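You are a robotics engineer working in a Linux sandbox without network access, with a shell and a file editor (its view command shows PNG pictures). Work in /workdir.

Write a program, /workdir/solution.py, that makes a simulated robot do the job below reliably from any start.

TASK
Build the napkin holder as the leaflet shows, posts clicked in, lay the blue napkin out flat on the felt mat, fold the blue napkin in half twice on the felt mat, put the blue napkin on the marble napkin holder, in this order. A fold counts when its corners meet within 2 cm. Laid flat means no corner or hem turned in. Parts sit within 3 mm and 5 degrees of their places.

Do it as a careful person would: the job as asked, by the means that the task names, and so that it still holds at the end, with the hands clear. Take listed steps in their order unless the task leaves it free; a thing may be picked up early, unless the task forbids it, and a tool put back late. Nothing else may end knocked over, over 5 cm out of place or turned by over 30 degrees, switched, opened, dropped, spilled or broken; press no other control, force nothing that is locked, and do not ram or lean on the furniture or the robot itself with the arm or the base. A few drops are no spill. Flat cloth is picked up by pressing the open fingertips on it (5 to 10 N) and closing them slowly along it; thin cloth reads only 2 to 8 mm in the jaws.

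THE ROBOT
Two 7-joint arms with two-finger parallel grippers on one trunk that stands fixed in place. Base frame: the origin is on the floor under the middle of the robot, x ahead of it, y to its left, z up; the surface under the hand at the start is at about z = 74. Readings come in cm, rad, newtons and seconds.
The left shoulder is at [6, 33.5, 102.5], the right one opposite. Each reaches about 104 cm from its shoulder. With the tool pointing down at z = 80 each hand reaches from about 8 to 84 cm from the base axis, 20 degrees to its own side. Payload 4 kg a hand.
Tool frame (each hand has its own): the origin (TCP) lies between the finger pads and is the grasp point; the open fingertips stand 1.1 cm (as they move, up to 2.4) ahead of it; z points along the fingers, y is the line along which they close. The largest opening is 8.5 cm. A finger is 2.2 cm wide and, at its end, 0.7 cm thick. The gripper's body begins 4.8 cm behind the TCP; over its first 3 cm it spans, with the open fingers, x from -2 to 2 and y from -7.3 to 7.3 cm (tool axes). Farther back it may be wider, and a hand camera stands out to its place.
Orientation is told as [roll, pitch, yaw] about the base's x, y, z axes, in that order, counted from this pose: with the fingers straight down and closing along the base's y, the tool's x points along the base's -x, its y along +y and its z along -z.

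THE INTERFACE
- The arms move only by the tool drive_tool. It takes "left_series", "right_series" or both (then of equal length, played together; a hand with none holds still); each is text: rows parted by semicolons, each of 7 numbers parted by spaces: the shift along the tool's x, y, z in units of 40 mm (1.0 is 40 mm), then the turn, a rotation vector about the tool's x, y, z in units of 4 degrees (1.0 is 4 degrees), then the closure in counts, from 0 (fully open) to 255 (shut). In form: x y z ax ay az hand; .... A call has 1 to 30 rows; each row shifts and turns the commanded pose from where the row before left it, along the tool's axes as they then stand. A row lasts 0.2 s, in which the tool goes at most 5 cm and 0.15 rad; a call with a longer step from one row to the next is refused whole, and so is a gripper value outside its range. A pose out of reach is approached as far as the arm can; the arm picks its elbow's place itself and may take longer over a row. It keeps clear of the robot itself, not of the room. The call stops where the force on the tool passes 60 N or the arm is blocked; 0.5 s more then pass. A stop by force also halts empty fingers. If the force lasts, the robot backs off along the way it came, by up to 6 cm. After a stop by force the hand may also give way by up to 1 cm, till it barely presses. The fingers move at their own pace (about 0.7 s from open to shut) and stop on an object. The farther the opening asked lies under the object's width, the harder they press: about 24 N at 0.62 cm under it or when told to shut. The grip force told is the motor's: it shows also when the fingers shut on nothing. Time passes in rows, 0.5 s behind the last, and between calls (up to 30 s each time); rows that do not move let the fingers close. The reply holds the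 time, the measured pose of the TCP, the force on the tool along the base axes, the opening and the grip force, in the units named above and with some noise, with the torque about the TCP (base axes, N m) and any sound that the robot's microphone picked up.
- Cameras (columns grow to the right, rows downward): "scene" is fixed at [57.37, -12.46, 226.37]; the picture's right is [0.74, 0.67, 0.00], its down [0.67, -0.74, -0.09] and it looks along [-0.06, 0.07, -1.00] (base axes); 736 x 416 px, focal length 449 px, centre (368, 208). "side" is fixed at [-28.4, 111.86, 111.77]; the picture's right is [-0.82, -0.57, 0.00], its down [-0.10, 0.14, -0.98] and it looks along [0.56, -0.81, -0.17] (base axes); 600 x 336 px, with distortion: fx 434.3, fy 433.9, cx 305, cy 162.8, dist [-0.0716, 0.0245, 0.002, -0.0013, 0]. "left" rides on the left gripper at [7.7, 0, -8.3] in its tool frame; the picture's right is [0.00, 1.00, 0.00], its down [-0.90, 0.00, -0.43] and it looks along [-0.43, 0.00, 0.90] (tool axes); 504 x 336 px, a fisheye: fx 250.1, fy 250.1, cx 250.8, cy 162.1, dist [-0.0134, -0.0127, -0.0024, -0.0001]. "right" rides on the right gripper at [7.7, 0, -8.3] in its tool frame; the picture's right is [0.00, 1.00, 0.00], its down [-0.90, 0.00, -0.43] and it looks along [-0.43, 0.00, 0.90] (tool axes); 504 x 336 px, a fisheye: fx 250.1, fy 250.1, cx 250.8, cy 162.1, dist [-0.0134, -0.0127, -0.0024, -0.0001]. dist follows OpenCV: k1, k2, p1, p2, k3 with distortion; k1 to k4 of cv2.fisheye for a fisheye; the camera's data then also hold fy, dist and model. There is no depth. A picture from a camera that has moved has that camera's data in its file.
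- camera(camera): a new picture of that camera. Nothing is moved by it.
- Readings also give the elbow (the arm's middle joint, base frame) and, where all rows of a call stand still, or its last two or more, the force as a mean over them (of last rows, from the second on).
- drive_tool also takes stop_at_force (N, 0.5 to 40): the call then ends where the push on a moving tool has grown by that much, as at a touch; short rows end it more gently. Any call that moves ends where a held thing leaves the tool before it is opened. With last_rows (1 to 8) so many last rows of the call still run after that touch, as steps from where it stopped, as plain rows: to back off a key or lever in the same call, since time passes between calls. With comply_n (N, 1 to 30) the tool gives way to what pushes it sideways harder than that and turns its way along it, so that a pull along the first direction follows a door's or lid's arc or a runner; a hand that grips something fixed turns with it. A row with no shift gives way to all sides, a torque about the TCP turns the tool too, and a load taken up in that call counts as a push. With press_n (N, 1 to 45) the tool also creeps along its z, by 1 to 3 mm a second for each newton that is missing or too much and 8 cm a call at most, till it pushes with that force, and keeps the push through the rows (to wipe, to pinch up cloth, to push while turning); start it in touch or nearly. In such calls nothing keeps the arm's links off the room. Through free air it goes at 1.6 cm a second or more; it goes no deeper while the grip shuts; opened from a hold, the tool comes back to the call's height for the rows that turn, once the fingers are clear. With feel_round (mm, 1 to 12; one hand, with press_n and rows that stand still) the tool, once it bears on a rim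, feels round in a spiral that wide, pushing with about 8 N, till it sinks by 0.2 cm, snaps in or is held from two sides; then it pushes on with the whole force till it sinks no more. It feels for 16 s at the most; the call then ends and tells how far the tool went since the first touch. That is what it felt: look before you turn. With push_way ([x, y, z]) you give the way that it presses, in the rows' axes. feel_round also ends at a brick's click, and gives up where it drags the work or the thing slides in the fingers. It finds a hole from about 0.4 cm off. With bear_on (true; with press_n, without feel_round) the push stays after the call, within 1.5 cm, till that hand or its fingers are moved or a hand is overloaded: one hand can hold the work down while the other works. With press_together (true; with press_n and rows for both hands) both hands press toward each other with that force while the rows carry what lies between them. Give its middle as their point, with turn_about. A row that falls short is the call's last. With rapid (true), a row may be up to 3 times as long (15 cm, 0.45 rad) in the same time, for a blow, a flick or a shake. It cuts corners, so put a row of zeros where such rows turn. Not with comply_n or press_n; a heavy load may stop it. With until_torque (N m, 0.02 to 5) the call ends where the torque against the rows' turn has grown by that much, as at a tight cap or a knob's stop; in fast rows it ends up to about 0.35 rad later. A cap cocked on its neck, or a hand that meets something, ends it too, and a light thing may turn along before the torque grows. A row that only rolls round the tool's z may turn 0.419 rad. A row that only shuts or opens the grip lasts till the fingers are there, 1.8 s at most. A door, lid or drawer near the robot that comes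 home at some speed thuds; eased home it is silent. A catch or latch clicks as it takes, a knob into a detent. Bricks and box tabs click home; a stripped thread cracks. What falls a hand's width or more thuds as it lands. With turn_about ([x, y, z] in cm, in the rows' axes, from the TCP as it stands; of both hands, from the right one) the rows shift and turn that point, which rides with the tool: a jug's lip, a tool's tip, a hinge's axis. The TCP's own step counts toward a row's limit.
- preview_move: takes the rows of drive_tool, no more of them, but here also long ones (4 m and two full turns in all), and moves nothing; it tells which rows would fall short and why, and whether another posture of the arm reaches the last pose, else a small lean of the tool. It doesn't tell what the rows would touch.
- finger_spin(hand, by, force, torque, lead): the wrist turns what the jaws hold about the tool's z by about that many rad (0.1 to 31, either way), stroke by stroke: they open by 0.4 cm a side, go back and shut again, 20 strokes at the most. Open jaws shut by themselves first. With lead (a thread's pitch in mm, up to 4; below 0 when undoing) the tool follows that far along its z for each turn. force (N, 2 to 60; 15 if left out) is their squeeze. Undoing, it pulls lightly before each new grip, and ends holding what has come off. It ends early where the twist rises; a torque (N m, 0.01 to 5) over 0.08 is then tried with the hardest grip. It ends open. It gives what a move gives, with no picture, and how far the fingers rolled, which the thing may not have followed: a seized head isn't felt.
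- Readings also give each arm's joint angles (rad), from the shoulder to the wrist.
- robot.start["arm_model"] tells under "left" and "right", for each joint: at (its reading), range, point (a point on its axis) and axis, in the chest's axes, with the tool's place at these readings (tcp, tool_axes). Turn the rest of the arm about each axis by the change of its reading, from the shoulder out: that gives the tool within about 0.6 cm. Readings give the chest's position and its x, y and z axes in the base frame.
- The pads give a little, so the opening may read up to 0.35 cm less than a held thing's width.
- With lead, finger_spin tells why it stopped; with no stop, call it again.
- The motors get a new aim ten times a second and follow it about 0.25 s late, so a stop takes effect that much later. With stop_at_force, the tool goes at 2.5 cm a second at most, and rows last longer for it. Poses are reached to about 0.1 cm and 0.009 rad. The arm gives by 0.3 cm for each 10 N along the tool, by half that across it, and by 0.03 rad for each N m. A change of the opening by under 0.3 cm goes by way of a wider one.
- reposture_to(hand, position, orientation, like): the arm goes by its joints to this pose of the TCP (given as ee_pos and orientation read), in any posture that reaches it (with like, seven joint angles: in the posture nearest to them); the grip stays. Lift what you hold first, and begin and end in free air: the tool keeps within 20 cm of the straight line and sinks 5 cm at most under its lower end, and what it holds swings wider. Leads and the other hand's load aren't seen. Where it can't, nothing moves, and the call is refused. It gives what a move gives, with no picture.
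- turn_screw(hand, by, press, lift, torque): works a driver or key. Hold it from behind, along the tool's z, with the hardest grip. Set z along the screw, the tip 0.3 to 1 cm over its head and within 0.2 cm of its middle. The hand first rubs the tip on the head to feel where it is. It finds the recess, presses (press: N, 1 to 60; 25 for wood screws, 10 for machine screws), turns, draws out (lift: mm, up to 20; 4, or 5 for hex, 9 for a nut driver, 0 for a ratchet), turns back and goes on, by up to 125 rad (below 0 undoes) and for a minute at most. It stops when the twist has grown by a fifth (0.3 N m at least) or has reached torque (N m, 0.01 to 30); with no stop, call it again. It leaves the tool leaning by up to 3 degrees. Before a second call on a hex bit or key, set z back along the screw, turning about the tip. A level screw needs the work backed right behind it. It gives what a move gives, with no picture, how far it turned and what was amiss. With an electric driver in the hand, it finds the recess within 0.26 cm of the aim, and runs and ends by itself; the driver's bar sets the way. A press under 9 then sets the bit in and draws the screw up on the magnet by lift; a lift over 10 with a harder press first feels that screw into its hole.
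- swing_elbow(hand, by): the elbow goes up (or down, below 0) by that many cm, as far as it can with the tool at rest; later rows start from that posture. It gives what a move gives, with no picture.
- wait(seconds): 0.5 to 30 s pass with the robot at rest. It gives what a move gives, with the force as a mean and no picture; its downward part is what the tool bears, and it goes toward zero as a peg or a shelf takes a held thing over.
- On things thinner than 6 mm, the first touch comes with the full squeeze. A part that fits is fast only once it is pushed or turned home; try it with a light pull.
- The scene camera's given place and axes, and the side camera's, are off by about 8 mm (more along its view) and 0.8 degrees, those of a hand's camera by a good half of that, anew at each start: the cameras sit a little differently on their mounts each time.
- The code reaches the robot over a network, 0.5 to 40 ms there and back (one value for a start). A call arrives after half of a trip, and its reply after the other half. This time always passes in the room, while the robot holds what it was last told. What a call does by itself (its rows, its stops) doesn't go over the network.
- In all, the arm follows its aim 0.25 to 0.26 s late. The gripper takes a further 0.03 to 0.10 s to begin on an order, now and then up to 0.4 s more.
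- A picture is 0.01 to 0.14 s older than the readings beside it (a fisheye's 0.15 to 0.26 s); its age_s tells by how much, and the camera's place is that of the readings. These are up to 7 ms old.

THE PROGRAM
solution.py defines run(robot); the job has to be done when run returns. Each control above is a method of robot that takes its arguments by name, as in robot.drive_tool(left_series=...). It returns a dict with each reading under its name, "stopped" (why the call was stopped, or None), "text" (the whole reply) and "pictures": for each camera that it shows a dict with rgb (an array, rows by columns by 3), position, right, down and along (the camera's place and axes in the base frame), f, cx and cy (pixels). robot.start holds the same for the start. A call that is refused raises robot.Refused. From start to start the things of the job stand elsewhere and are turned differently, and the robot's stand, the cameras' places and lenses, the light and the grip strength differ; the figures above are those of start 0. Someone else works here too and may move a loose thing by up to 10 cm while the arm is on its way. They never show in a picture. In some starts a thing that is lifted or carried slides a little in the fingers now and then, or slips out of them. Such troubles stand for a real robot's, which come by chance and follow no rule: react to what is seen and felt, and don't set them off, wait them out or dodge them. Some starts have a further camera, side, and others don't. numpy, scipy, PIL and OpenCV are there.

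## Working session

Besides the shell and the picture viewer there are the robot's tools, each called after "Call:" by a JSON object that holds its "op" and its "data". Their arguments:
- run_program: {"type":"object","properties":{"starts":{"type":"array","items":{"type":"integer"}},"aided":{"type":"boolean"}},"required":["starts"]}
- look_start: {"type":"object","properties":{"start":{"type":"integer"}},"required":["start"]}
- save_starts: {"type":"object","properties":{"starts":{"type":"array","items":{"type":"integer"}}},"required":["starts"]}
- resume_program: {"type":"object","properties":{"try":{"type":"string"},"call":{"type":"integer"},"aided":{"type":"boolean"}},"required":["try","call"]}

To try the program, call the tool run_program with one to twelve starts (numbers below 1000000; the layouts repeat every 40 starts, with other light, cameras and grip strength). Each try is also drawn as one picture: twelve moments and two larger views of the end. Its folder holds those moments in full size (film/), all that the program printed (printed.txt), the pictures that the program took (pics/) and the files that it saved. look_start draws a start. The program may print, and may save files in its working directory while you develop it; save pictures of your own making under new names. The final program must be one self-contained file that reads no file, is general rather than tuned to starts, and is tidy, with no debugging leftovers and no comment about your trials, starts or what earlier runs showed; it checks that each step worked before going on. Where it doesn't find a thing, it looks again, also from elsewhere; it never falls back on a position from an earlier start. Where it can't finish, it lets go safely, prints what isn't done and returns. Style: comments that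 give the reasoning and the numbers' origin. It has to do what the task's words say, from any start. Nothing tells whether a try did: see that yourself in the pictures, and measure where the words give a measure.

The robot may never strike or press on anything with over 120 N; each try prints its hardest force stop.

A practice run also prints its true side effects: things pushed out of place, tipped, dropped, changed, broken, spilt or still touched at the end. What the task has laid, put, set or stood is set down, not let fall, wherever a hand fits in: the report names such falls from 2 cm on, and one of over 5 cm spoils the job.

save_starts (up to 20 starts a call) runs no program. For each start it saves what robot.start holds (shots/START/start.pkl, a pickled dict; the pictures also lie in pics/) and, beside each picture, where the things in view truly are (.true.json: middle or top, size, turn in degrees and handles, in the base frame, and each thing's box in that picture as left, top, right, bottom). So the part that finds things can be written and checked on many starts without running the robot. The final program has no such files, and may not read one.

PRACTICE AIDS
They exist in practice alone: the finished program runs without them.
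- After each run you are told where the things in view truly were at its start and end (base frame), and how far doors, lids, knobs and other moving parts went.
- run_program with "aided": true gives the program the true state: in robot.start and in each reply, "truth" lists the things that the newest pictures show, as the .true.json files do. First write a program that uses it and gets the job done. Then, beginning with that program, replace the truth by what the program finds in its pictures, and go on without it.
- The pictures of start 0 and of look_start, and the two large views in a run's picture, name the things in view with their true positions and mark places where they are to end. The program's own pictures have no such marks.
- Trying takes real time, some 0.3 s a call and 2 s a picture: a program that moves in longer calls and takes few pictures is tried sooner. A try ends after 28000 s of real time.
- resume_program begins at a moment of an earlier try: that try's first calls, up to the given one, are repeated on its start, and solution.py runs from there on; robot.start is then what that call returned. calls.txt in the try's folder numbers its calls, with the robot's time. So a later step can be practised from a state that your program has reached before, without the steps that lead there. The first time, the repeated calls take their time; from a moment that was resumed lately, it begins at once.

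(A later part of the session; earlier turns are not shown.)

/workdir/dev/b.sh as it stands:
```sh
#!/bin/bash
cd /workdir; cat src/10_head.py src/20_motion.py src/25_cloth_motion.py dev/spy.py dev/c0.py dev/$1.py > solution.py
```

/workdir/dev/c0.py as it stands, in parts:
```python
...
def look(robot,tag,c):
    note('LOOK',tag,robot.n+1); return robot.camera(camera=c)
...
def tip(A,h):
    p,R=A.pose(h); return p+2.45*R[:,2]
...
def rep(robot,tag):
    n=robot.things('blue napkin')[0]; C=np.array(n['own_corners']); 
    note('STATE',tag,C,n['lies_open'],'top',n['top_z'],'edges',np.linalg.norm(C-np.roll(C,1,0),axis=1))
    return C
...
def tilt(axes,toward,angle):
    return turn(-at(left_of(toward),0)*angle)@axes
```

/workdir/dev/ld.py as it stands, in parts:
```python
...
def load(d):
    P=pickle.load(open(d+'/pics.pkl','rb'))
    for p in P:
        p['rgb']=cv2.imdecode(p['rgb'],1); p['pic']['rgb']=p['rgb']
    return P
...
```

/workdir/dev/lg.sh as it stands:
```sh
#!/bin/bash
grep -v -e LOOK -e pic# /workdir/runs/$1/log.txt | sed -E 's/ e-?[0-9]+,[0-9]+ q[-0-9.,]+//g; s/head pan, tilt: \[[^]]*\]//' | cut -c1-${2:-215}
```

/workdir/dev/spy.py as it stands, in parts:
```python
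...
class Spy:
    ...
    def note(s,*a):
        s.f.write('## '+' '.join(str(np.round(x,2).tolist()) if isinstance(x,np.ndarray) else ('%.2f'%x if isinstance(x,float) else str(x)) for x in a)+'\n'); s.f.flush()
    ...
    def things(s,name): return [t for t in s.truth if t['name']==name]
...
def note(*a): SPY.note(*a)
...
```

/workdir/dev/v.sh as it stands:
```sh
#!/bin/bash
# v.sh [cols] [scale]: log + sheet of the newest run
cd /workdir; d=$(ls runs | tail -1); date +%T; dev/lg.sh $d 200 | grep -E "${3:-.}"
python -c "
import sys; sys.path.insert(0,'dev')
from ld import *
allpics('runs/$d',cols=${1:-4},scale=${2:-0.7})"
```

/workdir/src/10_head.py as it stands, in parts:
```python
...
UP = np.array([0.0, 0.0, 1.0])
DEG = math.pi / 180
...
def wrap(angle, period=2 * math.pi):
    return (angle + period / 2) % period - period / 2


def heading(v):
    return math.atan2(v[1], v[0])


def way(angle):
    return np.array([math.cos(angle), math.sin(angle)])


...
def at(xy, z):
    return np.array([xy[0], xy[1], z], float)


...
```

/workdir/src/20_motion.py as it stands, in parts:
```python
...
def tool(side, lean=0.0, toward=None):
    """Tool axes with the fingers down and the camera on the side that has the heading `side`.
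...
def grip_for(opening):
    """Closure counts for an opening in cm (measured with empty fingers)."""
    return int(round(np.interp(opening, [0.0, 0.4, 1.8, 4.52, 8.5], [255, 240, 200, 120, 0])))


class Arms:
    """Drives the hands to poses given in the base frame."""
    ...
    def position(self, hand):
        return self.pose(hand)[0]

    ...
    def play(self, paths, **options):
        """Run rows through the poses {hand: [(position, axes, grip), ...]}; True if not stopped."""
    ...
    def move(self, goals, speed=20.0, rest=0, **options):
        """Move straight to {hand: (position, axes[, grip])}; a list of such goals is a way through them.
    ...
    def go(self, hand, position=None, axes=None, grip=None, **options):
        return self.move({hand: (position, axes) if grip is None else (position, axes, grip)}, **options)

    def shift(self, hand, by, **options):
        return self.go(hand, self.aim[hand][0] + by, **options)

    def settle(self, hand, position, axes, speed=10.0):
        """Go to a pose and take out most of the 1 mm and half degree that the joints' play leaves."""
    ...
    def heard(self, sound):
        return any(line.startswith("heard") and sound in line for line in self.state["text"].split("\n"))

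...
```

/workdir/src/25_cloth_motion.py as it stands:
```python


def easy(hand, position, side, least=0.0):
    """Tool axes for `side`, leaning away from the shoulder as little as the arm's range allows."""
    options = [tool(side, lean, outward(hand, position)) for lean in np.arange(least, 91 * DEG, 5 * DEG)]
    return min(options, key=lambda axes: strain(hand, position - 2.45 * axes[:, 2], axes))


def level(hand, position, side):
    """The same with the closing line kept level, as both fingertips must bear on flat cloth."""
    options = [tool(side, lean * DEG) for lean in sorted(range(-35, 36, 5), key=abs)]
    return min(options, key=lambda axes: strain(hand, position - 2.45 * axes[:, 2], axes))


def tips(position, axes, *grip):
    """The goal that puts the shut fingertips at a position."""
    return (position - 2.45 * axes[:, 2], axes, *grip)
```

```bash
cd /workdir; cat dev/c0.py; echo ------; cat dev/c1.py; echo -----; cat dev/c20.py; echo ------; cat dev/c23.py; echo -----; cat dev/c24.py; echo -----; cat dev/e2.py
```

```text
def setup(robot,A,cal=True):
    H='right'
    homes={'right':np.array([45,-14,106.]),'left':np.array([45,24,106.])}
    A.move({h:(homes[h],turn(UP*(outward(h,homes[h])-outward(h,A.position(h))))@A.pose(h)[1]) for h in HANDS})
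    A.move({h:(homes[h],tool(0,20*DEG)) for h in HANDS})
    A.straighten('right',0.25); A.straighten('left',0.0)
    look(robot,'over','right');look(robot,'over','left');look(robot,'over','scene')
    hx,hy,_=robot.things('marble napkin holder')[0]['top']; mx,my,_=robot.things('felt mat')[0]['top']
    if cal:
        A.go('left',[40,45,106])
        for side,z,lean in ((-60,96,0),(0,86,20),(70,86,0),(140,92,10)):
            S=tool(side*DEG,lean*DEG); cam=S@[7.7,0,-8.3]; al=S@[-.27,0,.96]
            hit=cam+al*((z+cam[2]-74.5)/-al[2])
            A.go(H,at(np.array([mx,my])-hit[:2],z),S); look(robot,'cal',H); A.wait(0.5); look(robot,'cal2',H)
    for side in (-1,1):
        look(robot,'x','scene')
        for _ in range(2):
            r=sorted([t for t in robot.things('brass rail') if t['centre'][2]<75.5],key=lambda t:t['centre'][1])[0]
            a=wrap(r['yaw']*DEG,math.pi); c=np.array(r['centre'][:2])
            A.go(H,at(c,86),tool(a),grip_for(4.0)); look(robot,'x',H)
        A.go(H,at(c,77.15),speed=12); A.go(H,grip=255)
        A.shift(H,UP*10)
        g=np.array([hx,hy+side*4])
        A.go(H,at(g,87),tool(0)); A.go(H,at(g,78.4),speed=12); A.go(H,grip=grip_for(3.0)); A.shift(H,UP*15)
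    A.move({h:(homes[h],tool(0,20*DEG),0) for h in HANDS})
    note('SETUP DONE',robot.n)
def look(robot,tag,c):
    note('LOOK',tag,robot.n+1); return robot.camera(camera=c)
def nap(robot):
    return np.array(robot.things('blue napkin')[0]['own_corners'])
def tip(A,h):
    p,R=A.pose(h); return p+2.45*R[:,2]
def pinch(A,spots,opening=4.0,force=7,above=6):
    """spots {hand:(xyz,side)}"""
    ax={h:level(h,p,s) for h,(p,s) in spots.items()}
    A.move({h:tips(p+UP*above,ax[h],grip_for(opening)) for h,(p,s) in spots.items()})
    for h,(p,s) in spots.items():
        A.go(h,*tips(p+UP*1.2,ax[h]),speed=10,stop_at_force=None) if False else A.go(h,*tips(p+UP*min(above,1.5),ax[h]),speed=10)
        A.go(h,*tips(p-UP*1.0,ax[h]),speed=3,stop_at_force=4)
        pos,axes=A.aim[h]
        A.play({h:[(pos,axes,int(g)) for g in np.r_[grip_for(opening),grip_for(opening),np.linspace(grip_for(opening),255,8)]]},press_n=force)
def carry(A,ways,speed=15,**o):
    """ways: list of {hand:(tip position,side)}"""
    return A.move([{h:tips(np.array(p,float),easy(h,np.array(p,float),s)) for h,(p,s) in w.items()} for w in ways],speed=speed,**o)
def overview(robot,A,h,xy,tag,z=108):
    p=at(xy,z); A.go(h,p,tool(0,20*DEG),0,rest=1); look(robot,tag,h)
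def rep(robot,tag):
    n=robot.things('blue napkin')[0]; C=np.array(n['own_corners']); 
    note('STATE',tag,C,n['lies_open'],'top',n['top_z'],'edges',np.linalg.norm(C-np.roll(C,1,0),axis=1))
    return C
def pinch2(A,spots,force=6):
    """spots {hand:(xyz of the middle,axes,opening,drift)}"""
    A.move({h:tips(p+UP*5,ax,grip_for(o)) for h,(p,ax,o,d) in spots.items()})
    A.move({h:tips(p+UP*1.2,ax) for h,(p,ax,o,d) in spots.items()},speed=10)
    for h,(p,ax,o,d) in spots.items(): A.go(h,*tips(p-UP*0.8,ax),speed=3,stop_at_force=3)
    ks=np.r_[0,0,np.linspace(0,1,6)]
    A.play({h:[(A.aim[h][0]+at(d,0)*k,A.aim[h][1],grip_for(o*(1-k))) for k in ks] for h,(p,ax,o,d) in spots.items()},press_n=force)
def hem_pinch(A,spots,force=6,op=3.0,deep=2.3):
    """spots {hand:(xyz on the hem, inward unit, axes)}; the inner finger stays put."""
    P={h:p+at(u,0)*(deep-op/2) for h,(p,u,ax) in spots.items()}
    A.move({h:tips(P[h]+UP*5,ax,grip_for(op)) for h,(p,u,ax) in spots.items()})
    A.move({h:tips(P[h]+UP*1.3,ax) for h,(p,u,ax) in spots.items()},speed=10)
    for h,(p,u,ax) in spots.items(): A.go(h,*tips(P[h]-UP*0.8,ax),speed=3,stop_at_force=3)
    ks=np.r_[0,0,np.linspace(0,1,9)[1:]]
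    A.play({h:[(A.aim[h][0]+at(u,0)*k*op/2*0.9,A.aim[h][1],grip_for(op*(1-k))) for k in ks] for h,(p,u,ax) in spots.items()},press_n=force)
    A.move({h:(A.aim[h][0]+UP*0.35,None) for h in spots},rest=2)
def let_go(A,hands,u):
    A.play({h:[(A.aim[h][0]+at(u,0)*k*1.5,A.aim[h][1],grip_for(3*min(k,1))) for k in (.33,.66,1,1.33,1.66,2)] for h in hands})
def sides(C):
    o=np.argsort(C[:,0]); near=sorted(C[o[:2]].tolist(),key=lambda c:c[1]); far=sorted(C[o[2:]].tolist(),key=lambda c:c[1])
    return {'right':np.array(near[0][:2]),'left':np.array(near[1][:2])},{'right':np.array(far[0][:2]),'left':np.array(far[1][:2])}
def slide(A,moves,force=3,speed=4):
    """moves {hand:(from xy,by xy,axes)}"""
    A.move({h:tips(at(p,80),ax,255) for h,(p,b,ax) in moves.items()})
    A.move({h:tips(at(p,75.9),ax) for h,(p,b,ax) in moves.items()},speed=10)
    for h in moves: A.shift(h,-UP*2,speed=3,stop_at_force=2)
    A.move({h:(A.aim[h][0]+at(b,0),None) for h,(p,b,ax) in moves.items()},speed=speed,press_n=force)
    A.move({h:(A.aim[h][0]+UP*6,None) for h in moves})
def set_corners(robot,A,mx,my,which,E=36.7):
    sg={'left':1,'right':-1}; k=1 if which=='far' else -1
    C=nap(robot); near,far=sides(C); P=far if k>0 else near
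    moves={}
    for h in HANDS:
        out=np.array([k,sg[h]]); p=P[h]-out*2.0
        moves[h]=(p,np.array([mx,my])+out*E/2-P[h],easy(h,at(p+(3,0),78),sg[h]*60*DEG))
    slide(A,moves)
    for h in HANDS: look(robot,'set_'+which,h)
    rep(robot,'set '+which)
def hem_pinch3(A,spots,force=10):
    """spots {hand:(xyz on the hem, inward unit, axes, opening)}; the inner finger stays put."""
    P={h:p+at(u,0)*(op/2-0.7) for h,(p,u,ax,op) in spots.items()}
    A.move({h:tips(P[h]+UP*5,ax,grip_for(op)) for h,(p,u,ax,op) in spots.items()})
    A.move({h:tips(P[h]+UP*1.1,ax) for h,(p,u,ax,op) in spots.items()},speed=10)
    for h,(p,u,ax,op) in spots.items(): A.go(h,*tips(P[h]-UP*1.0,ax),speed=3,stop_at_force=3)
    ks=np.r_[0,0,np.linspace(0,1,11)[1:]]
    A.play({h:[(A.aim[h][0]+at(u,0)*k*op/2*0.9,A.aim[h][1],grip_for(op*(1-k))) for k in ks] for h,(p,u,ax,op) in spots.items()},press_n=force)
    A.move({h:(A.aim[h][0]+UP*0.45,None) for h in spots},rest=2)
def hem_pinch4(A,spots,force=10,gap=0.5):
    """spots {hand:(xyz on the hem, inward unit, axes, deep)}; the inner finger stays put."""
    P={h:p+at(u,0)*(d-gap)/2 for h,(p,u,ax,d) in spots.items()}
    A.move({h:tips(P[h]+UP*5,ax,grip_for(d+gap)) for h,(p,u,ax,d) in spots.items()})
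    A.move({h:tips(P[h]+UP*0.9,ax) for h,(p,u,ax,d) in spots.items()},speed=10)
    for h,(p,u,ax,d) in spots.items(): A.go(h,*tips(P[h]-UP*1.0,ax),speed=3,stop_at_force=3)
    ks=np.r_[0,0,0,np.linspace(0,1,8)[1:]]
    A.play({h:[(A.aim[h][0]+at(u,0)*k*(d+gap)/2*0.85,A.aim[h][1],grip_for((d+gap)*(1-k))) for k in ks] for h,(p,u,ax,d) in spots.items()},press_n=force)
    A.move({h:(A.position(h)+UP*0.15,None) for h in spots},rest=2)
def sweep_go(A,hands,u,z,far=5.0):
    """open with the trailing finger still, sink to z, sweep on."""
    rows=[(.5,1,0),(1,2,0.5),(1.5,3,1)]+[(1.5+s,3,1) for s in np.arange(0.8,far,0.8)]
    A.play({h:[(A.aim[h][0]+at(u,0)*s+UP*k*(z-tip(A,h)[2]),A.aim[h][1],grip_for(o)) for s,o,k in rows] for h in hands})
def tuck(A,spots,force=8,op=3.6):
    """friction pinch; spots {hand:(xy,axes)}"""
    A.move({h:tips(at(p,80),ax,grip_for(op)) for h,(p,ax) in spots.items()})
    A.move({h:tips(at(p,75.5),ax) for h,(p,ax) in spots.items()},speed=10)
    for h,(p,ax) in spots.items(): A.go(h,*tips(at(p,73.5),ax),speed=3,stop_at_force=3)
    ks=np.r_[0,0,0,np.linspace(0,1,9)[1:],1]
    A.play({h:[(*A.aim[h],grip_for(op*(1-k))) for k in ks] for h in spots},press_n=force)
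    A.move({h:(A.position(h)+UP*0.25,None) for h in spots},rest=2)
def tilt(axes,toward,angle):
    return turn(-at(left_of(toward),0)*angle)@axes
------
def main(robot):
    A=Arms(robot); setup(robot,A)
    look(robot,'x','scene')
    mx,my,_=robot.things('felt mat')[0]['top']; n=robot.things('blue napkin')[0]
    c=np.array(n['centre'][:2]); L,R='left','right'; D=DEG
    A.go(R,[40,-30,106])
    # heap
    S=tool(-90*D); A.go(L,at(c,88),S,grip_for(4.5)); look(robot,'heap',L)
    A.go(L,at(c,76),speed=4,stop_at_force=3)
    A.go(L,grip=255,rest=2); look(robot,'heap_gripped',L)
    x=mx-6; sd=-60*D
    carry(A,[{L:(at(c,95),sd)},{L:(at((x,my+15),120),sd)},{L:(at((x,my-14),120),sd)}],speed=20,rest=3); look(robot,'hang1','scene')
    h=120-nap(robot)[:,2].min(); note('hang',h)
    carry(A,[{L:(at((x,my-14),74.5+h+1),sd)}]+[{L:(at((x,my-14+k*(h+6)),74.5+(h+1)*(1-k)+2*k),sd)} for k in (.25,.5,.75,1)])
    overview(robot,A,R,(x-6,my-10),'laid1',100); look(robot,'x','scene')
    P=tip(A,L); C=nap(robot); k=np.argmax(np.linalg.norm(C-P,axis=1)); a=C[k]
    d=norm((a-P)[:2]); u=unit((P-a)[:2]); note('d',d,k)
    pinch(A,{R:(at(a[:2]+u*1.8,74.5),heading(-u))}); look(robot,'pinchedA',R)
    d-=2.5
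    def two(xx,z,d,yc=my+3): return {R:(at((xx,yc-d/2),z),-90*D),L:(at((xx,yc+d/2),z),-90*D if False else 0)}
    def two(xx,z,d,yc=my+3): return {R:(at((xx,yc-d/2),z),-90*D),L:(at((xx,yc+d/2),z),sd)}
    carry(A,[two(x,95,d-3),two(mx-17,112,d-3)],speed=20,rest=2)
    carry(A,[two(mx-17,112,d+6)],speed=2.5,stop_at_force=2.5); d=norm(tip(A,L)-tip(A,R)); note('stretched',d)
    d-=0.7
    look(robot,'hang2','scene'); look(robot,'hang2',R)
    h=112-nap(robot)[:,2].min(); note('hang',h)
    carry(A,[two(mx-17,74.5+h+1,d)]+[two(mx-17+k*(h+4),74.5+(h+1)*(1-k)+1*k,d) for k in (.25,.5,.75,1)])
    A.go(L,grip=grip_for(4.5),rest=1); A.shift(L,UP*12)
    overview(robot,A,L,(mx-14,my+5),'laid2',104); look(robot,'x','scene')
    C=nap(robot); a=tip(A,R); j=np.argmin(C[:,0]); b=C[j]; d=norm((a-b)[:2]); note('d',d,k,j)
    u=unit((C.mean(0)-b)[:2]); e=unit((a-b)[:2]); nrm=left_of(e); nrm*=np.sign(nrm@u)
    sd=heading(-e); 
    pinch(A,{L:(at(b[:2]+(e+nrm)*1.5,74.5),wrap(sd,math.pi) )}); look(robot,'pinchedB',L)
    d-=2; s0=wrap(sd,math.pi); sd=90*D if wrap(heading(-e)-s0,2*math.pi)**2<0.1 else -90*D
    A.move({h:(A.aim[h][0]+UP*15,None) for h in HANDS})
    carry(A,[two(mx+10,114,d-3,my)],speed=15,rest=2)
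    carry(A,[two(mx+10,114,d+6,my)],speed=2.5,stop_at_force=2.5); d=norm(tip(A,L)-tip(A,R)); note('stretched',d)
    d-=0.7
    look(robot,'hang3','scene'); look(robot,'hang3',R)
    h=114-nap(robot)[:,2].min(); note('hang',h)
    carry(A,[two(mx+21,74.5+h+1,d,my)]+[two(mx+21-k*(h+4),74.5+(h+1)*(1-k)+0.7*k,d,my) for k in (.25,.5,.75,1)])
    look(robot,'down3',R);look(robot,'down3',L)
    A.move({h:(None,None,grip_for(4.5)) for h in HANDS},rest=1); A.move({h:(A.aim[h][0]+UP*12,None) for h in HANDS})
    A.go(R,[40,-30,106],tool(0))
    overview(robot,A,L,(mx-10,my),'laid3',104); look(robot,'x','scene')
    print(nap(robot).tolist(),robot.things('blue napkin')[0]['lies_open'])
-----
def main(robot):
    A=Arms(robot); L,R='left','right'; D=DEG
    look(robot,'x','scene'); mx,my,_=robot.things('felt mat')[0]['top']
    sg={L:1,R:-1}
    C=rep(robot,'flat'); near,far=sides(C)
    P={h:(near[h]+far[h])/2-np.array([0,sg[h]*1.3]) for h in HANDS}
    ax={L:tool(90*D),R:tool(90*D)}
    A.move({h:(at(P[h],95),ax[h]) for h in HANDS})
    tuck(A,{h:(P[h],ax[h]) for h in HANDS})
    for h in HANDS: look(robot,'pinched',h)
    rep(robot,'pinched')
    d=norm(tip(A,L)-tip(A,R))
    def two(x,z): return {h:tips(at((x,my+sg[h]*d/2),74.5+z),ax[h]) for h in HANDS}
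    xe=61.5
    A.move([two(mx,10),two(mx,20),two(xe-22,20)],speed=12,rest=4)
    for h in HANDS: look(robot,'high',h)
    rep(robot,'high')
    A.move([two(xe-20,16),two(xe-14,9),two(xe-6,3.5),two(xe,0.7)],speed=10,rest=2)
    for h in HANDS: look(robot,'down',h)
    rep(robot,'down')
    let_go(A,[L],np.array([1.,0]))
    A.shift(L,UP*6,rest=2); look(robot,'up',L)
    A.go(L,[mx-24,my,97],tool(0,20*D),rest=2); look(robot,'f1',L)
    rep(robot,'f1'); note('F1 AT',robot.n)
------
def main(robot):
    A=Arms(robot); L,R='left','right'; D=DEG
    A.grip[R]=255
    look(robot,'x','scene'); mx,my,_=robot.things('felt mat')[0]['top']
    C=rep(robot,'begin')
    o=np.argsort(C[:,1]); a=C[o[:2],:2].mean(0); b=C[o[2:],:2].mean(0)
    u=unit(b-a); w=-left_of(u); sd=heading(w); u3=at(u,0); w3=at(w,0)
    p=tip(A,R); V=A.aim[R][1]
    V2=tilt(V,w,-10*D)
    A.go(R,*tips(p+UP*0.6,V2),speed=8)
    op=4.0; deep=2.6
    L0=tool(sd,20*D); LL=tilt(L0,u,-3*D)
    c=a+w*1.6+u*(deep-op/2)
    A.go(L,*tips(at(c,82),LL,grip_for(op))); A.go(L,*tips(at(c,75.8),LL),speed=10)
    A.go(L,*tips(at(c,73.8),LL),speed=3,stop_at_force=2)
    A.go(L,rest=3,press_n=5,bear_on=True)
    pin=at(a+w*1.6+u*deep,74.6); r=norm(pin-p)
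    def arc(s,z): return pin+u3*s+UP*z+w3*math.sqrt(r*r-s*s-z*z)
    def half(k): return tilt(tool(sd+(90-180*k)*D),w,-10*D*(1-k))
    A.move([{R:tips(arc(s,z),half(k))} for s,z,k in ((-1,4,0),(2,7,.2),(5,8,.4))],speed=8,rest=2)
    look(robot,'s',L); look(robot,'s',R); rep(robot,'s'); note(A.force(L),A.force(R))
    A.go(R,*tips(arc(8,7),half(.5)),speed=8,rest=2)
    look(robot,'s',L); look(robot,'s',R); rep(robot,'s'); note(A.force(L),A.force(R))
    q=A.position(L)
    A.aim[L]=(q,A.aim[L][1])
    A.play({L:[(q+u3*k*op/2+UP*0.25*min(1,2*k),LL,grip_for(op*(1-k))) for k in np.r_[np.linspace(0,1,8)[1:],1,1]]})
    look(robot,'shut',L); look(robot,'shut',R); rep(robot,'shut')
    P={L:pin[:2],R:p[:2]}; span=(b-a)@u
    Q={h:P[h]+u*(span-2*((P[h]-a)@u)) for h in HANDS}
    W=[{L:tips(at(P[L]+(Q[L]-P[L])*k,74.6+z),L0),R:tips(at(P[R]+(Q[R]-P[R])*k,74.6+z*1.05),half(t))} for k,z,t in ((.25,8,.5),(.5,10,.65),(.75,5,.9),(.92,1.7,1),(1,.9,1))]
    A.move(W[:2],speed=10,rest=2)
    for h in HANDS: look(robot,'mid2',h)
    rep(robot,'mid')
    A.move(W[2:],speed=10,rest=2)
    for h in HANDS: look(robot,'down2',h)
    rep(robot,'down2'); note('DOWN AT',robot.n)
    A.play({L:[(A.aim[L][0]+u3*k*1.5,A.aim[L][1],grip_for(3*min(k,1))) for k in (.33,.66,1,1.33,1.66,2,2.4,2.8)]})
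    let_go(A,[R],w)
    A.move({h:(A.aim[h][0]+UP*6,None) for h in HANDS},rest=2)
    for h in HANDS: look(robot,'up2',h)
    A.go(L,[35,40,100],tool(0))
    A.go(R,[mx-20,my+7,90],tool(0,20*D),0,rest=2); look(robot,'f2',R)
    C=rep(robot,'f2'); note('F2 AT',robot.n)
-----
def main(robot):
    A=Arms(robot); L,R='left','right'; D=DEG
    look(robot,'x','scene'); mx,my,_=robot.things('felt mat')[0]['top']
    C=rep(robot,'begin')
    u=np.array([0,1.]); u3=at(u,0); S=np.array([53.0,-2.6])
    a,gap=2.8,0.8; op=a+gap
    ax=tilt(tool(0),u,3*D)
    c=S+u*(a-op/2)
    A.go(R,*tips(at(c,80),ax,grip_for(op)),rest=2)
    A.go(R,*tips(at(c,75.6),ax),speed=10); A.go(R,*tips(at(c,73.6),ax),speed=3,stop_at_force=3)
    ks=np.r_[0,0,np.linspace(0,1,9)[1:],1]
    A.play({R:[(A.aim[R][0]+u3*k*op/2*0.95,A.aim[R][1],grip_for(op*(1-k))) for k in ks]},press_n=5)
    A.go(R,A.position(R)+UP*0.3,rest=2); p=tip(A,R); look(robot,'held',R); rep(robot,'held')
    for s,z in ((-5,1),(-10,1),(-17,1)):
        A.go(R,*tips(p+u3*s+UP*z,tool(0)),speed=6,rest=2); look(robot,'s%d'%s,R); rep(robot,'s')
    note('AT',robot.n)
    A.shift(R,-UP*0.7)
    let_go(A,[R],-u); A.shift(R,UP*6,rest=2)
    A.go(R,[mx-20,my-7,90],tool(0,20*D),0,rest=2); look(robot,'end',R)
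    C=rep(robot,'end')
-----
def main(robot):
    A=Arms(robot); H='right'
    def look(tag,c=H):
        note('LOOK',tag,robot.n+1); return robot.camera(camera=c)
    def inhand(name,tag):
        p,R=A.pose(H)
        T=robot.things(name)
        if not T: note('INHAND',tag,'none'); return
        t=min(T,key=lambda t:norm(np.array(t['centre'])-p))
        note('INHAND',tag,np.array(t['centre'])-p,'tilt',t['tilt'],'yaw',t['yaw'],'o',A.opening(H))
    homes={'right':np.array([45,-14,106.]),'left':np.array([45,24,106.])}
    A.move({h:(homes[h],turn(UP*(outward(h,homes[h])-outward(h,A.position(h))))@A.pose(h)[1]) for h in HANDS})
    A.move({h:(homes[h],tool(0,20*DEG)) for h in HANDS})
    A.straighten('right',0.25); A.straighten('left',0.0)
    look('over');look('over','left');look('over','scene')
    hx,hy,_=robot.things('marble napkin holder')[0]['top']; mx,my,_=robot.things('felt mat')[0]['top']
    for side,z,lean in ((-60,96,0),(0,86,20),(70,86,0),(140,92,10)):
        S=tool(side*DEG,lean*DEG); cam=S@[7.7,0,-8.3]; al=S@[-.27,0,.96]
        hit=cam+al*((z+cam[2]-74.5)/-al[2])
        A.go(H,at(np.array([mx,my])-hit[:2],z),S); look('cal')
    A.go(H,[hx,hy-3,100],tool(90*DEG)); look('holder')
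    G=tool(125*DEG,-15*DEG)
    A.go(H,[hx+14,hy+2,96],tool(125*DEG,0),grip_for(8.5)); look('posts')
    A.go(H,[hx+17,hy-6,96],tool(90*DEG,0),grip_for(8.5)); look('posts')
    socks=[(-11.75,-11.75),(-11.75,11.75),(11.75,11.75),(11.75,-11.75)]
    for i,s in enumerate(socks):
        look('x','scene')
        T=robot.things('marble napkin holder')[0]; hx,hy,_=T['top']
        sd=60 if s[0]<0 else 125
        s=np.array(s)+(hx,hy)
        for _ in range(2):
            c=sorted([t['centre'] for t in robot.things('brass post') if t['centre'][2]<78.6 and t['tilt']<10],key=lambda c:-c[1])[0]
            A.go(H,at(c,88),G,grip_for(3.0)); look('post_hover')
        A.settle(H,at(c,85),G); look('post_near')
        A.go(H,at(c,78.8),G,speed=8); look('post_around')
        A.go(H,grip=255,rest=1); look('post_gripped'); inhand('brass post','gripped')
        A.shift(H,UP*10,speed=8); look('post_lifted'); inhand('brass post','lifted')
        S=tool(sd*DEG,-15*DEG)
        A.go(H,at(s,89),S); look('sock_hover'); inhand('brass post','hover')
        A.settle(H,at(s,85),S); look('sock_near'); inhand('brass post','near')
        A.go(H,at(s,79.3),S,speed=3,stop_at_force=6); look('inserted'); inhand('brass post','inserted')
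        if i%2: 
            A.shift(H,UP*0.4,speed=0.5,stop_at_force=3,rest=2); note('pulled')
        A.go(H,grip=grip_for(3.0),rest=1); A.shift(H,UP*10); look('post_done')
        t=min(robot.things('brass post'),key=lambda t:norm(np.array(t['centre'][:2])-s)); note('POST',np.array(t['centre'])-at(s,0),t['tilt'])
    A.go(H,[hx,hy-3,100],tool(90*DEG)); look('holder_posts')
    for side in (-1,1):
        A.go(H,[mx-8,my-8,102],tool(0,20*DEG),0); look('rails'); look('x','scene')
        for _ in range(2):
            r=sorted([t for t in robot.things('brass rail') if t['centre'][2]<76],key=lambda t:t['centre'][1])[0]
            a=wrap(r['yaw']*DEG,math.pi); c=np.array(r['centre'][:2])+way(a)*3.2
            A.go(H,at(c-way(a)*8,90),tool(a),grip_for(3.0)); look('rail_hover')
        A.go(H,at(c-way(a)*17,84),tool(a)); look('rail_back')
        A.go(H,at(c,84),tool(a)); look('rail_front')
        r=sorted([t for t in robot.things('brass rail') if t['centre'][2]<76],key=lambda t:norm(np.array(t['centre'][:2])-c))[0]
        a=wrap(r['yaw']*DEG,math.pi); c=np.array(r['centre'][:2])+way(a)*3.2
        A.settle(H,at(c,79),tool(a))
        A.go(H,at(c,77.15),speed=6); A.go(H,grip=255,rest=1); look('rail_gripped'); inhand('brass rail','gripped')
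        A.shift(H,UP*12,speed=10); look('rail_lifted'); inhand('brass rail','lifted')
        g=np.array([hx+3.2,hy+side*11.75])
        A.go(H,at(g,89),tool(0));look('rail_above'); inhand('brass rail','above'); A.settle(H,at(g,86.4),tool(0)); look('rail_near'); inhand('brass rail','near')
        A.shift(H,-UP*2.6,speed=2,stop_at_force=10); look('rail_on'); inhand('brass rail','on')
        A.go(H,grip=grip_for(3.0),rest=1); A.shift(H,UP*8); look('rail_done')
        t=min(robot.things('brass rail'),key=lambda t:norm(np.array(t['centre'][:2])-g)); note('RAIL',np.array(t['centre'])-[hx,hy+side*11.75,0],t['tilt'],t['yaw'])
    A.go(H,[hx,hy-3,100],tool(90*DEG),0); look('holder_done')
    A.go(H,homes[H],tool(0,20*DEG)); look('over2'); look('over2','left'); look('x','scene')
```

```bash
cd /workdir; cat shots/1/pics/*scene*.true.json | python -c "
import json,sys
d=json.load(sys.stdin)
for t in (d if isinstance(d,list) else d.get('things',d)):
    print(t)
"; tail -5 runs/036_start1/calls.txt; ls start0/pics
```

```text
{'name': 'brass rail', 'centre': [63.0, -22.7, 75.0], 'size': [25.2, 1.7, 1.0], 'yaw': -171.0, 'tilt': 0, 'foot_top_z': [74.5, 75.5], 'box': [390, 226, 435, 318]}
{'name': 'brass rail', 'centre': [56.7, -2.1, 75.0], 'size': [25.2, 1.7, 1.0], 'yaw': -150.0, 'tilt': 0, 'foot_top_z': [74.5, 75.5], 'box': [302, 195, 321, 310]}
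{'name': 'brass post', 'centre': [78.1, -34.2, 78.3], 'size': [1.4, 1.4, 7.5], 'yaw': 89.0, 'tilt': 0, 'foot_top_z': [74.6, 82.1], 'box': [489, 240, 502, 253]}
{'name': 'brass post', 'centre': [78.0, -39.7, 78.3], 'size': [1.4, 1.4, 7.5], 'yaw': 89.0, 'tilt': 0, 'foot_top_z': [74.6, 82.1], 'box': [512, 254, 526, 267]}
{'name': 'brass post', 'centre': [77.9, -45.2, 78.3], 'size': [1.4, 1.4, 7.5], 'yaw': 89.0, 'tilt': 0, 'foot_top_z': [74.6, 82.1], 'box': [535, 270, 550, 282]}
{'name': 'brass post', 'centre': [77.9, -50.7, 78.3], 'size': [1.4, 1.4, 7.5], 'yaw': 89.0, 'tilt': 0, 'foot_top_z': [74.6, 82.1], 'box': [558, 285, 575, 297]}
{'name': 'blue napkin', 'centre': [71.1, 32.0, 75.9], 'corners': [[65.6, 23.2, 74.9], [72.5, 20.6, 74.2], [75.0, 42.0, 74.6], [65.0, 43.0, 74.1]], 'top_z': 80.2, 'own_corners': [[64.8, 30.7, 74.3], [72.5, 20.6, 74.2], [68.6, 38.1, 77.1], [67.8, 43.5, 74.1]], 'lies_open': 0.19, 'box': [177, 87, 273, 160]}
{'name': 'felt mat', 'top': [62.8, -3.0, 74.5], 'size': [42.6, 41.6], 'yaw': -90.0}
{'name': 'marble napkin holder', 'top': [58.5, -40.0, 75.5], 'size': [22.4, 22.4], 'yaw': -90.0}
{'name': 'napkin holder', 'centre': [58.5, -40.0, 75.4], 'size': [26.0, 26.0, 2.8], 'yaw': -90.0, 'tilt': 0, 'foot_top_z': [74.0, 76.8], 'box': [390, 281, 557, 416]}
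{'name': 'post block', 'centre': [78.0, -42.4, 74.8], 'size': [4.0, 21.0, 1.7], 'yaw': -1.0, 'tilt': 0, 'foot_top_z': [74.0, 75.7], 'box': [478, 237, 576, 309]}
{'name': 'napkin holder leaflet', 'centre': [92.9, -33.1, 87.3], 'size': [42.0, 19.3, 26.5], 'yaw': -93.0, 'tilt': 0, 'foot_top_z': [74.0, 100.5], 'box': [418, 61, 682, 285]}
235 332.8 s camera
236 332.8 s camera
237 334.9 s drive_tool
238 338.7 s drive_tool
239 338.7 s camera
000_left.json
000_left.png
000_right.json
000_right.png
000_scene.json
000_scene.png
000_side.json
000_side.png
```

View /workdir/start0/pics/000_scene.png

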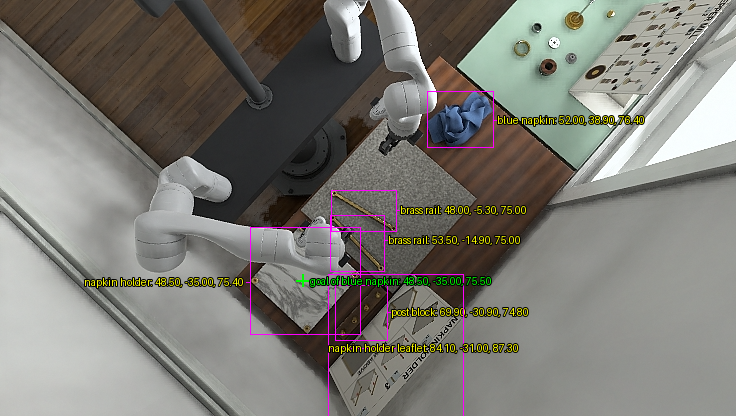

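```bash
cd /workdir; cat > dev/c25.py <<'EOF'
def main(robot):
    A=Arms(robot); H='right'
    look(robot,'x','scene')
    hx,hy,_=robot.things('marble napkin holder')[0]['top']; mx,my,_=robot.things('felt mat')[0]['top']
    A.go(H,[50,-25,100],tool(60*DEG))
    G=tool(125*DEG,-15*DEG)
    socks=[(-11.75,-11.75),(-11.75,11.75),(11.75,11.75),(11.75,-11.75)]
    posts=[(78.1,-34.2),(78.0,-39.7),(77.9,-45.2),(77.9,-50.7)]
    for c,s in zip(posts,socks):
        sd=60 if s[0]<0 else 125
        s=np.array(s)+(hx,hy)
        A.go(H,at(c,90),G,grip_for(3.0))
        A.settle(H,at(c,85),G)
        A.go(H,at(c,78.8),G,speed=8)
        A.go(H,grip=255,rest=1)
        A.shift(H,UP*12,speed=8)
        S=tool(sd*DEG,-15*DEG)
        A.go(H,at(s,91),S)
        A.settle(H,at(s,85),S)
        A.go(H,at(s,79.3),S,speed=3,stop_at_force=12); note('snap',A.heard('snap'))
        A.go(H,grip=grip_for(3.0),rest=1); A.shift(H,UP*11)
    A.go(H,[hx-5,hy,100],tool(0,20*DEG))
    for side in (-1,1):
        look(robot,'x',H)
        r=sorted([t for t in robot.things('brass rail') if t['centre'][2]<77],key=lambda t:t['centre'][1])[0]
        a=wrap(r['yaw']*DEG,math.pi); c=np.array(r['centre'][:2])+way(a)*3.2
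        A.go(H,at(c,90),tool(a),grip_for(3.0))
        A.settle(H,at(c,80),tool(a))
        A.go(H,at(c,78.15),speed=6); A.go(H,grip=255,rest=1)
        A.shift(H,UP*12,speed=10)
        g=np.array([hx+3.2,hy+side*11.75])
        A.go(H,at(g,89),tool(0)); A.settle(H,at(g,86.4),tool(0))
        A.shift(H,-UP*2.6,speed=2,stop_at_force=10)
        A.go(H,grip=grip_for(3.0),rest=1); A.shift(H,UP*8)
        A.go(H,[hx-5,hy,100],tool(0,20*DEG))
    A.go(H,[hx-12,hy+15,100],tool(0,20*DEG),0,rest=2); look(robot,'done',H); look(robot,'x','scene')
    for t in robot.things('brass rail')+robot.things('brass post'): note(t['name'],t['centre'],t['tilt'])
    note('AT',robot.n)
EOF
dev/b.sh c25
```

```text
(no output)
```

Call:
{"op": "resume_program", "data": {"try": "036_start1", "call": 239, "aided": true}}

```text
start 1: the program ran to its end; ended at 461 s after 94 calls; force stops 0; side effects: none; picture: runs/039_start1/film.png
truly, at the start (base frame, cm): brass rail middle [63.0, -22.7, 75.0], turned -171.0 degrees; brass rail middle [56.7, -2.1, 75.0], turned -150.0 degrees; brass post middle [78.1, -34.2, 78.3], turned 89.0 degrees; brass post middle [78.0, -39.7, 78.3], turned 89.0 degrees; brass post middle [77.9, -45.2, 78.3], turned 89.0 degrees; brass post middle [77.9, -50.7, 78.3], turned 89.0 degrees; blue napkin middle [71.1, 32.0, 75.9], its own corners [[64.8, 30.7, 74.3], [72.5, 20.6, 74.2], [68.6, 38.1, 77.1], [67.8, 43.5, 74.1]], 19% lying open; felt mat top [62.8, -3.0, 74.5], turned -90.0 degrees; marble napkin holder top [58.5, -40.0, 75.5], turned -90.0 degrees; napkin holder middle [58.5, -40.0, 75.4], turned -90.0 degrees; post block middle [78.0, -42.4, 74.8], turned -1.0 degrees; napkin holder leaflet middle [92.9, -33.1, 87.3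], turned -93.0 degrees
truly, at the end (base frame, cm): brass rail middle [58.6, -51.7, 82.3], turned 180.0 degrees; brass rail middle [58.5, -28.3, 82.3], turned -180.0 degrees; brass post middle [46.8, -51.7, 79.5], turned 24.0 degrees; brass post middle [46.8, -28.3, 79.5], turned 18.0 degrees; brass post middle [70.2, -28.3, 79.5], turned 80.0 degrees; brass post middle [70.2, -51.7, 79.5], turned 83.0 degrees; blue napkin middle [53.6, 6.6, 74.8], its own corners [[44.3, 15.4, 74.7], [45.9, 15.8, 75.0], [45.5, 14.9, 74.9], [44.4, 14.9, 74.6]], 26% lying open; felt mat top [62.8, -3.0, 74.5], turned -90.0 degrees; marble napkin holder top [58.5, -40.0, 75.5], turned -90.0 degrees; napkin holder middle [58.5, -40.0, 75.4], turned -90.0 degrees; post block middle [78.0, -42.4, 74.8], turned 0.0 degrees
```

```bash
cd /workdir; dev/v.sh 2 1 '##'; tail -2 runs/$(ls runs | tail -1)/calls.txt
```

```text
00:50:19
## snap True
## snap True
## snap True
## snap False
## brass rail [58.6, -51.7, 82.3] 0
## brass rail [58.5, -28.3, 82.3] 0
## brass post [46.8, -51.7, 79.5] 0
## brass post [46.8, -28.3, 79.5] 0
## brass post [70.2, -28.3, 79.5] 0
## brass post [70.2, -51.7, 79.5] 0
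## AT 94
332 460.6 s camera
333 460.6 s camera
```

View /workdir/tmp/a.png

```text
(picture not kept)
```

```bash
cd /workdir; cat > dev/c26.py <<'EOF'
def spine_grip(A,S,u,a=2.8,gap=0.8):
    R='right'; op=a+gap; u3=at(u,0)
    ax=tilt(tool(heading(u)-90*DEG),u,3*DEG)
    c=S+u*(a-op/2)
    A.go(R,*tips(at(c,80),ax,grip_for(op)),rest=2)
    A.go(R,*tips(at(c,75.6),ax),speed=10); A.go(R,*tips(at(c,73.6),ax),speed=3,stop_at_force=3)
    ks=np.r_[0,0,np.linspace(0,1,9)[1:],1]
    A.play({R:[(A.aim[R][0]+u3*k*op/2*0.95,A.aim[R][1],grip_for(op*(1-k))) for k in ks]},press_n=5)
    A.go(R,A.position(R)+UP*0.3,rest=2)
def main(robot):
    A=Arms(robot); L,R='left','right'; D=DEG
    look(robot,'x','scene'); mx,my,_=robot.things('felt mat')[0]['top']; hx,hy,_=robot.things('marble napkin holder')[0]['top']
    C=rep(robot,'begin')
    A.go(L,[32,-8,97],tool(-40*D,35*D),0)
    u=np.array([0,1.]); S=np.array([53.4,-2.6])
    A.go(R,[45,-25,100],tool(0)); A.go(L,[30,25,97],tool(-40*D,35*D),0)
    spine_grip(A,S,u); p=tip(A,R); look(robot,'held',R); rep(robot,'held')
    T=tool(0)
    A.move([{R:tips(np.array(q),T)} for q in ((hx-3,p[1]-4,75.6),(hx,p[1]-10,75.6),(hx,hy+23,75.6))],speed=6,rest=2); look(robot,'dragged',R); rep(robot,'dragged')
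    note('AT',robot.n)
    def ln(a): return tilt(T,-u,a*D)
    for y,z,a in ((15,84,0),(7,84,0),(1,83,0),(-4,80,10),(-7,76.3,22)):
        A.go(R,*tips(np.array([hx,hy+y,z]),ln(a)),speed=6,rest=2); look(robot,'y%d'%y,R); rep(robot,'y%d'%y)
    A.go(R,grip=grip_for(2.0),rest=2); look(robot,'open',R); rep(robot,'open')
    A.shift(R,np.array([0,3,9.]),speed=8)
    A.go(R,[hx-14,hy,95],tool(0,20*D),0,rest=2); look(robot,'end',R)
    C=rep(robot,'end')
EOF
dev/b.sh c26
```

```text
(no output)
```

Call:
{"op": "resume_program", "data": {"try": "039_start1", "call": 333, "aided": true}}

```text
start 1: the program ran to its end; ended at 502 s after 27 calls; force stops 0; side effects: none; picture: runs/040_start1/film.png
truly, at the start (base frame, cm): brass rail middle [63.0, -22.7, 75.0], turned -171.0 degrees; brass rail middle [56.7, -2.1, 75.0], turned -150.0 degrees; brass post middle [78.1, -34.2, 78.3], turned 89.0 degrees; brass post middle [78.0, -39.7, 78.3], turned 89.0 degrees; brass post middle [77.9, -45.2, 78.3], turned 89.0 degrees; brass post middle [77.9, -50.7, 78.3], turned 89.0 degrees; blue napkin middle [71.1, 32.0, 75.9], its own corners [[64.8, 30.7, 74.3], [72.5, 20.6, 74.2], [68.6, 38.1, 77.1], [67.8, 43.5, 74.1]], 19% lying open; felt mat top [62.8, -3.0, 74.5], turned -90.0 degrees; marble napkin holder top [58.5, -40.0, 75.5], turned -90.0 degrees; napkin holder middle [58.5, -40.0, 75.4], turned -90.0 degrees; post block middle [78.0, -42.4, 74.8], turned -1.0 degrees; napkin holder leaflet middle [92.9, -33.1, 87.3], turned -93.0 degrees
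truly, at the end (base frame, cm): brass rail middle [58.4, -51.7, 82.3], turned 180.0 degrees; brass rail middle [58.5, -28.4, 82.3], turned 180.0 degrees; brass post middle [46.8, -51.7, 79.5], turned 24.0 degrees; brass post middle [46.8, -28.3, 79.5], turned 24.0 degrees; brass post middle [70.2, -28.3, 79.5], turned 80.0 degrees; brass post middle [70.2, -51.7, 79.5], turned 90.0 degrees; blue napkin middle [59.2, -39.9, 76.0], its own corners [[50.9, -30.3, 75.9], [52.7, -30.3, 76.1], [51.7, -31.6, 76.0], [50.9, -29.9, 75.7]], 26% lying open; felt mat top [62.8, -3.0, 74.5], turned -90.0 degrees; marble napkin holder top [58.5, -40.0, 75.5], turned -90.0 degrees; napkin holder middle [58.5, -40.0, 75.4], turned -90.0 degrees; post block middle [78.0, -42.4, 74.8], turned 0.0 degrees
```

```bash
cd /workdir; dev/v.sh 3 0.9
```

```text
01:06:14
## STATE begin [[44.3, 15.4, 74.7], [45.9, 15.8, 75.0], [45.5, 14.9, 74.9], [44.4, 14.9, 74.6]] 0.26 top 76.00 edges [0.52, 1.68, 0.99, 1.14]
2 466.5 (3) drive  | L [32.23, -7.86, 96.97] [-0.2, 34.9, 139.7] F[-0.4, 1.1, -0.4] o8.53/0 
3 467.6 (4) drive  | R [44.92, -24.82, 100.12] [-0.1, 0.1, -179.8] F[0.1, 0.3, 0.6] o8.48/0 
4 472.6 (6) drive  | L [30.68, 16.63, 97.37] [-0.1, 34.9, 139.7] F[0.4, 0.2, 0.0] o8.53/0 left hand out of reach, approached as far as the arm can: row 7 (row 7: joint 4 at its end (1 is at the should
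5 475.2 (8) drive  | R [53.37, -1.53, 82.52] [-2.8, 0.0, -179.8] F[0.1, -0.9, 0.4] o3.62/0 
6 476.4 (9) drive  | R [53.28, -1.56, 77.97] [-2.8, 0.0, -179.8] F[0.3, 0.1, -1.1] o3.62/0 
7 477.8 (14) drive {'stop_at_force': 3} | R [53.26, -1.55, 76.94] [-2.9, 0.1, -179.8] F[0.0, 0.2, 1.7] o3.62/0 stopped in row 4 (right hand): FORCE
8 480.6 (27) drive {'press_n': 5} | R [53.44, -0.07, 77.1] [-2.8, 0.0, -180.0] F[0.8, -2.5, 5.8] o0.46/3 
9 481.7 (31) drive  | R [53.34, 0.09, 77.31] [-2.8, 0.0, 180.0] F[1.1, 0.5, 0.4] o0.22/30 
## STATE held [[44.3, 15.3, 74.7], [45.8, 15.7, 75.0], [45.5, 14.6, 74.9], [44.4, 14.9, 74.6]] 0.24 top 78.10 edges [0.42, 1.58, 1.14, 1.18]
11 486.0 (49) drive  | R [58.46, -16.85, 77.97] [-0.3, 0.2, -179.9] F[0.2, -0.2, -0.3] o0.22/30 
## STATE dragged [[50.0, -0.3, 74.8], [51.7, -0.3, 75.0], [51.3, -1.5, 74.9], [49.9, -0.5, 74.6]] 0.25 top 78.40 edges [0.3, 1.71, 1.27, 1.75]
## AT 12
13 489.0 (64) drive  | R [58.51, -24.92, 86.24] [-0.1, -0.1, -179.9] F[0.0, 0.5, 0.1] o0.22/30 
## STATE y15 [[50.7, -12.7, 74.8], [52.3, -12.6, 75.0], [51.9, -13.7, 75.1], [50.6, -12.8, 74.6]] 0.19 top 86.70 edges [0.24, 1.62, 1.17, 1.66]
15 491.4 (80) drive  | R [58.46, -32.86, 86.19] [-0.1, -0.1, -179.9] F[0.6, 0.5, 0.6] o0.22/29 
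## STATE y7 [[50.9, -21.0, 74.6], [52.2, -21.2, 74.8], [51.4, -22.5, 74.9], [50.8, -21.1, 74.6]] 0.17 top 86.90 edges [0.14, 1.33, 1.53, 1.55]
17 493.5 (94) drive  | R [58.43, -38.93, 85.16] [-0.1, -0.2, -179.9] F[0.3, -0.3, 0.0] o0.22/30 
## STATE y1 [[50.4, -26.3, 78.0], [52.0, -25.2, 78.6], [51.0, -25.3, 80.5], [50.4, -27.1, 77.5]] 0.19 top 85.70 edges [0.94, 2.03, 2.15, 3.55]
19 495.5 (108) drive  | R [58.57, -43.61, 82.49] [10.1, 0.2, 179.9] F[0.1, -0.1, 0.8] o0.22/30 
## STATE y-4 [[51.0, -28.3, 75.9], [52.8, -28.3, 76.1], [51.9, -29.7, 76.0], [51.0, -27.8, 75.7]] 0.23 top 83.10 edges [0.54, 1.81, 1.67, 2.12]
21 497.2 (119) drive  | R [58.54, -45.98, 78.78] [22.1, 0.1, -179.9] F[0.8, 0.2, 3.2] o0.22/30 
## STATE y-7 [[50.9, -30.3, 75.9], [52.7, -30.3, 76.1], [51.7, -31.7, 76.0], [50.9, -29.9, 75.7]] 0.25 top 80.20 edges [0.45, 1.81, 1.72, 1.99]
23 498.6 (126) drive  | R [58.55, -46.03, 78.67] [22.1, 0.1, -179.9] F[0.2, -0.4, 0.7] o1.98/0 
## STATE open [[50.9, -30.3, 75.9], [52.7, -30.3, 76.1], [51.7, -31.6, 76.0], [50.9, -29.9, 75.7]] 0.25 top 79.80 edges [0.45, 1.81, 1.64, 1.9]
25 500.3 (132) drive  | R [58.57, -43.03, 87.6] [22.1, 0.2, -179.9] F[-0.7, -0.5, 0.2] o1.98/0 
26 502.4 (133) drive  | R [44.54, -39.84, 95.17] [0.0, 20.4, -179.9] F[0.5, -0.1, 0.2] o8.51/0 
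## STATE end [[50.9, -30.3, 75.9], [52.7, -30.3, 76.1], [51.7, -31.6, 76.0], [50.9, -29.9, 75.7]] 0.26 top 78.30 edges [0.45, 1.81, 1.64, 1.9]
```

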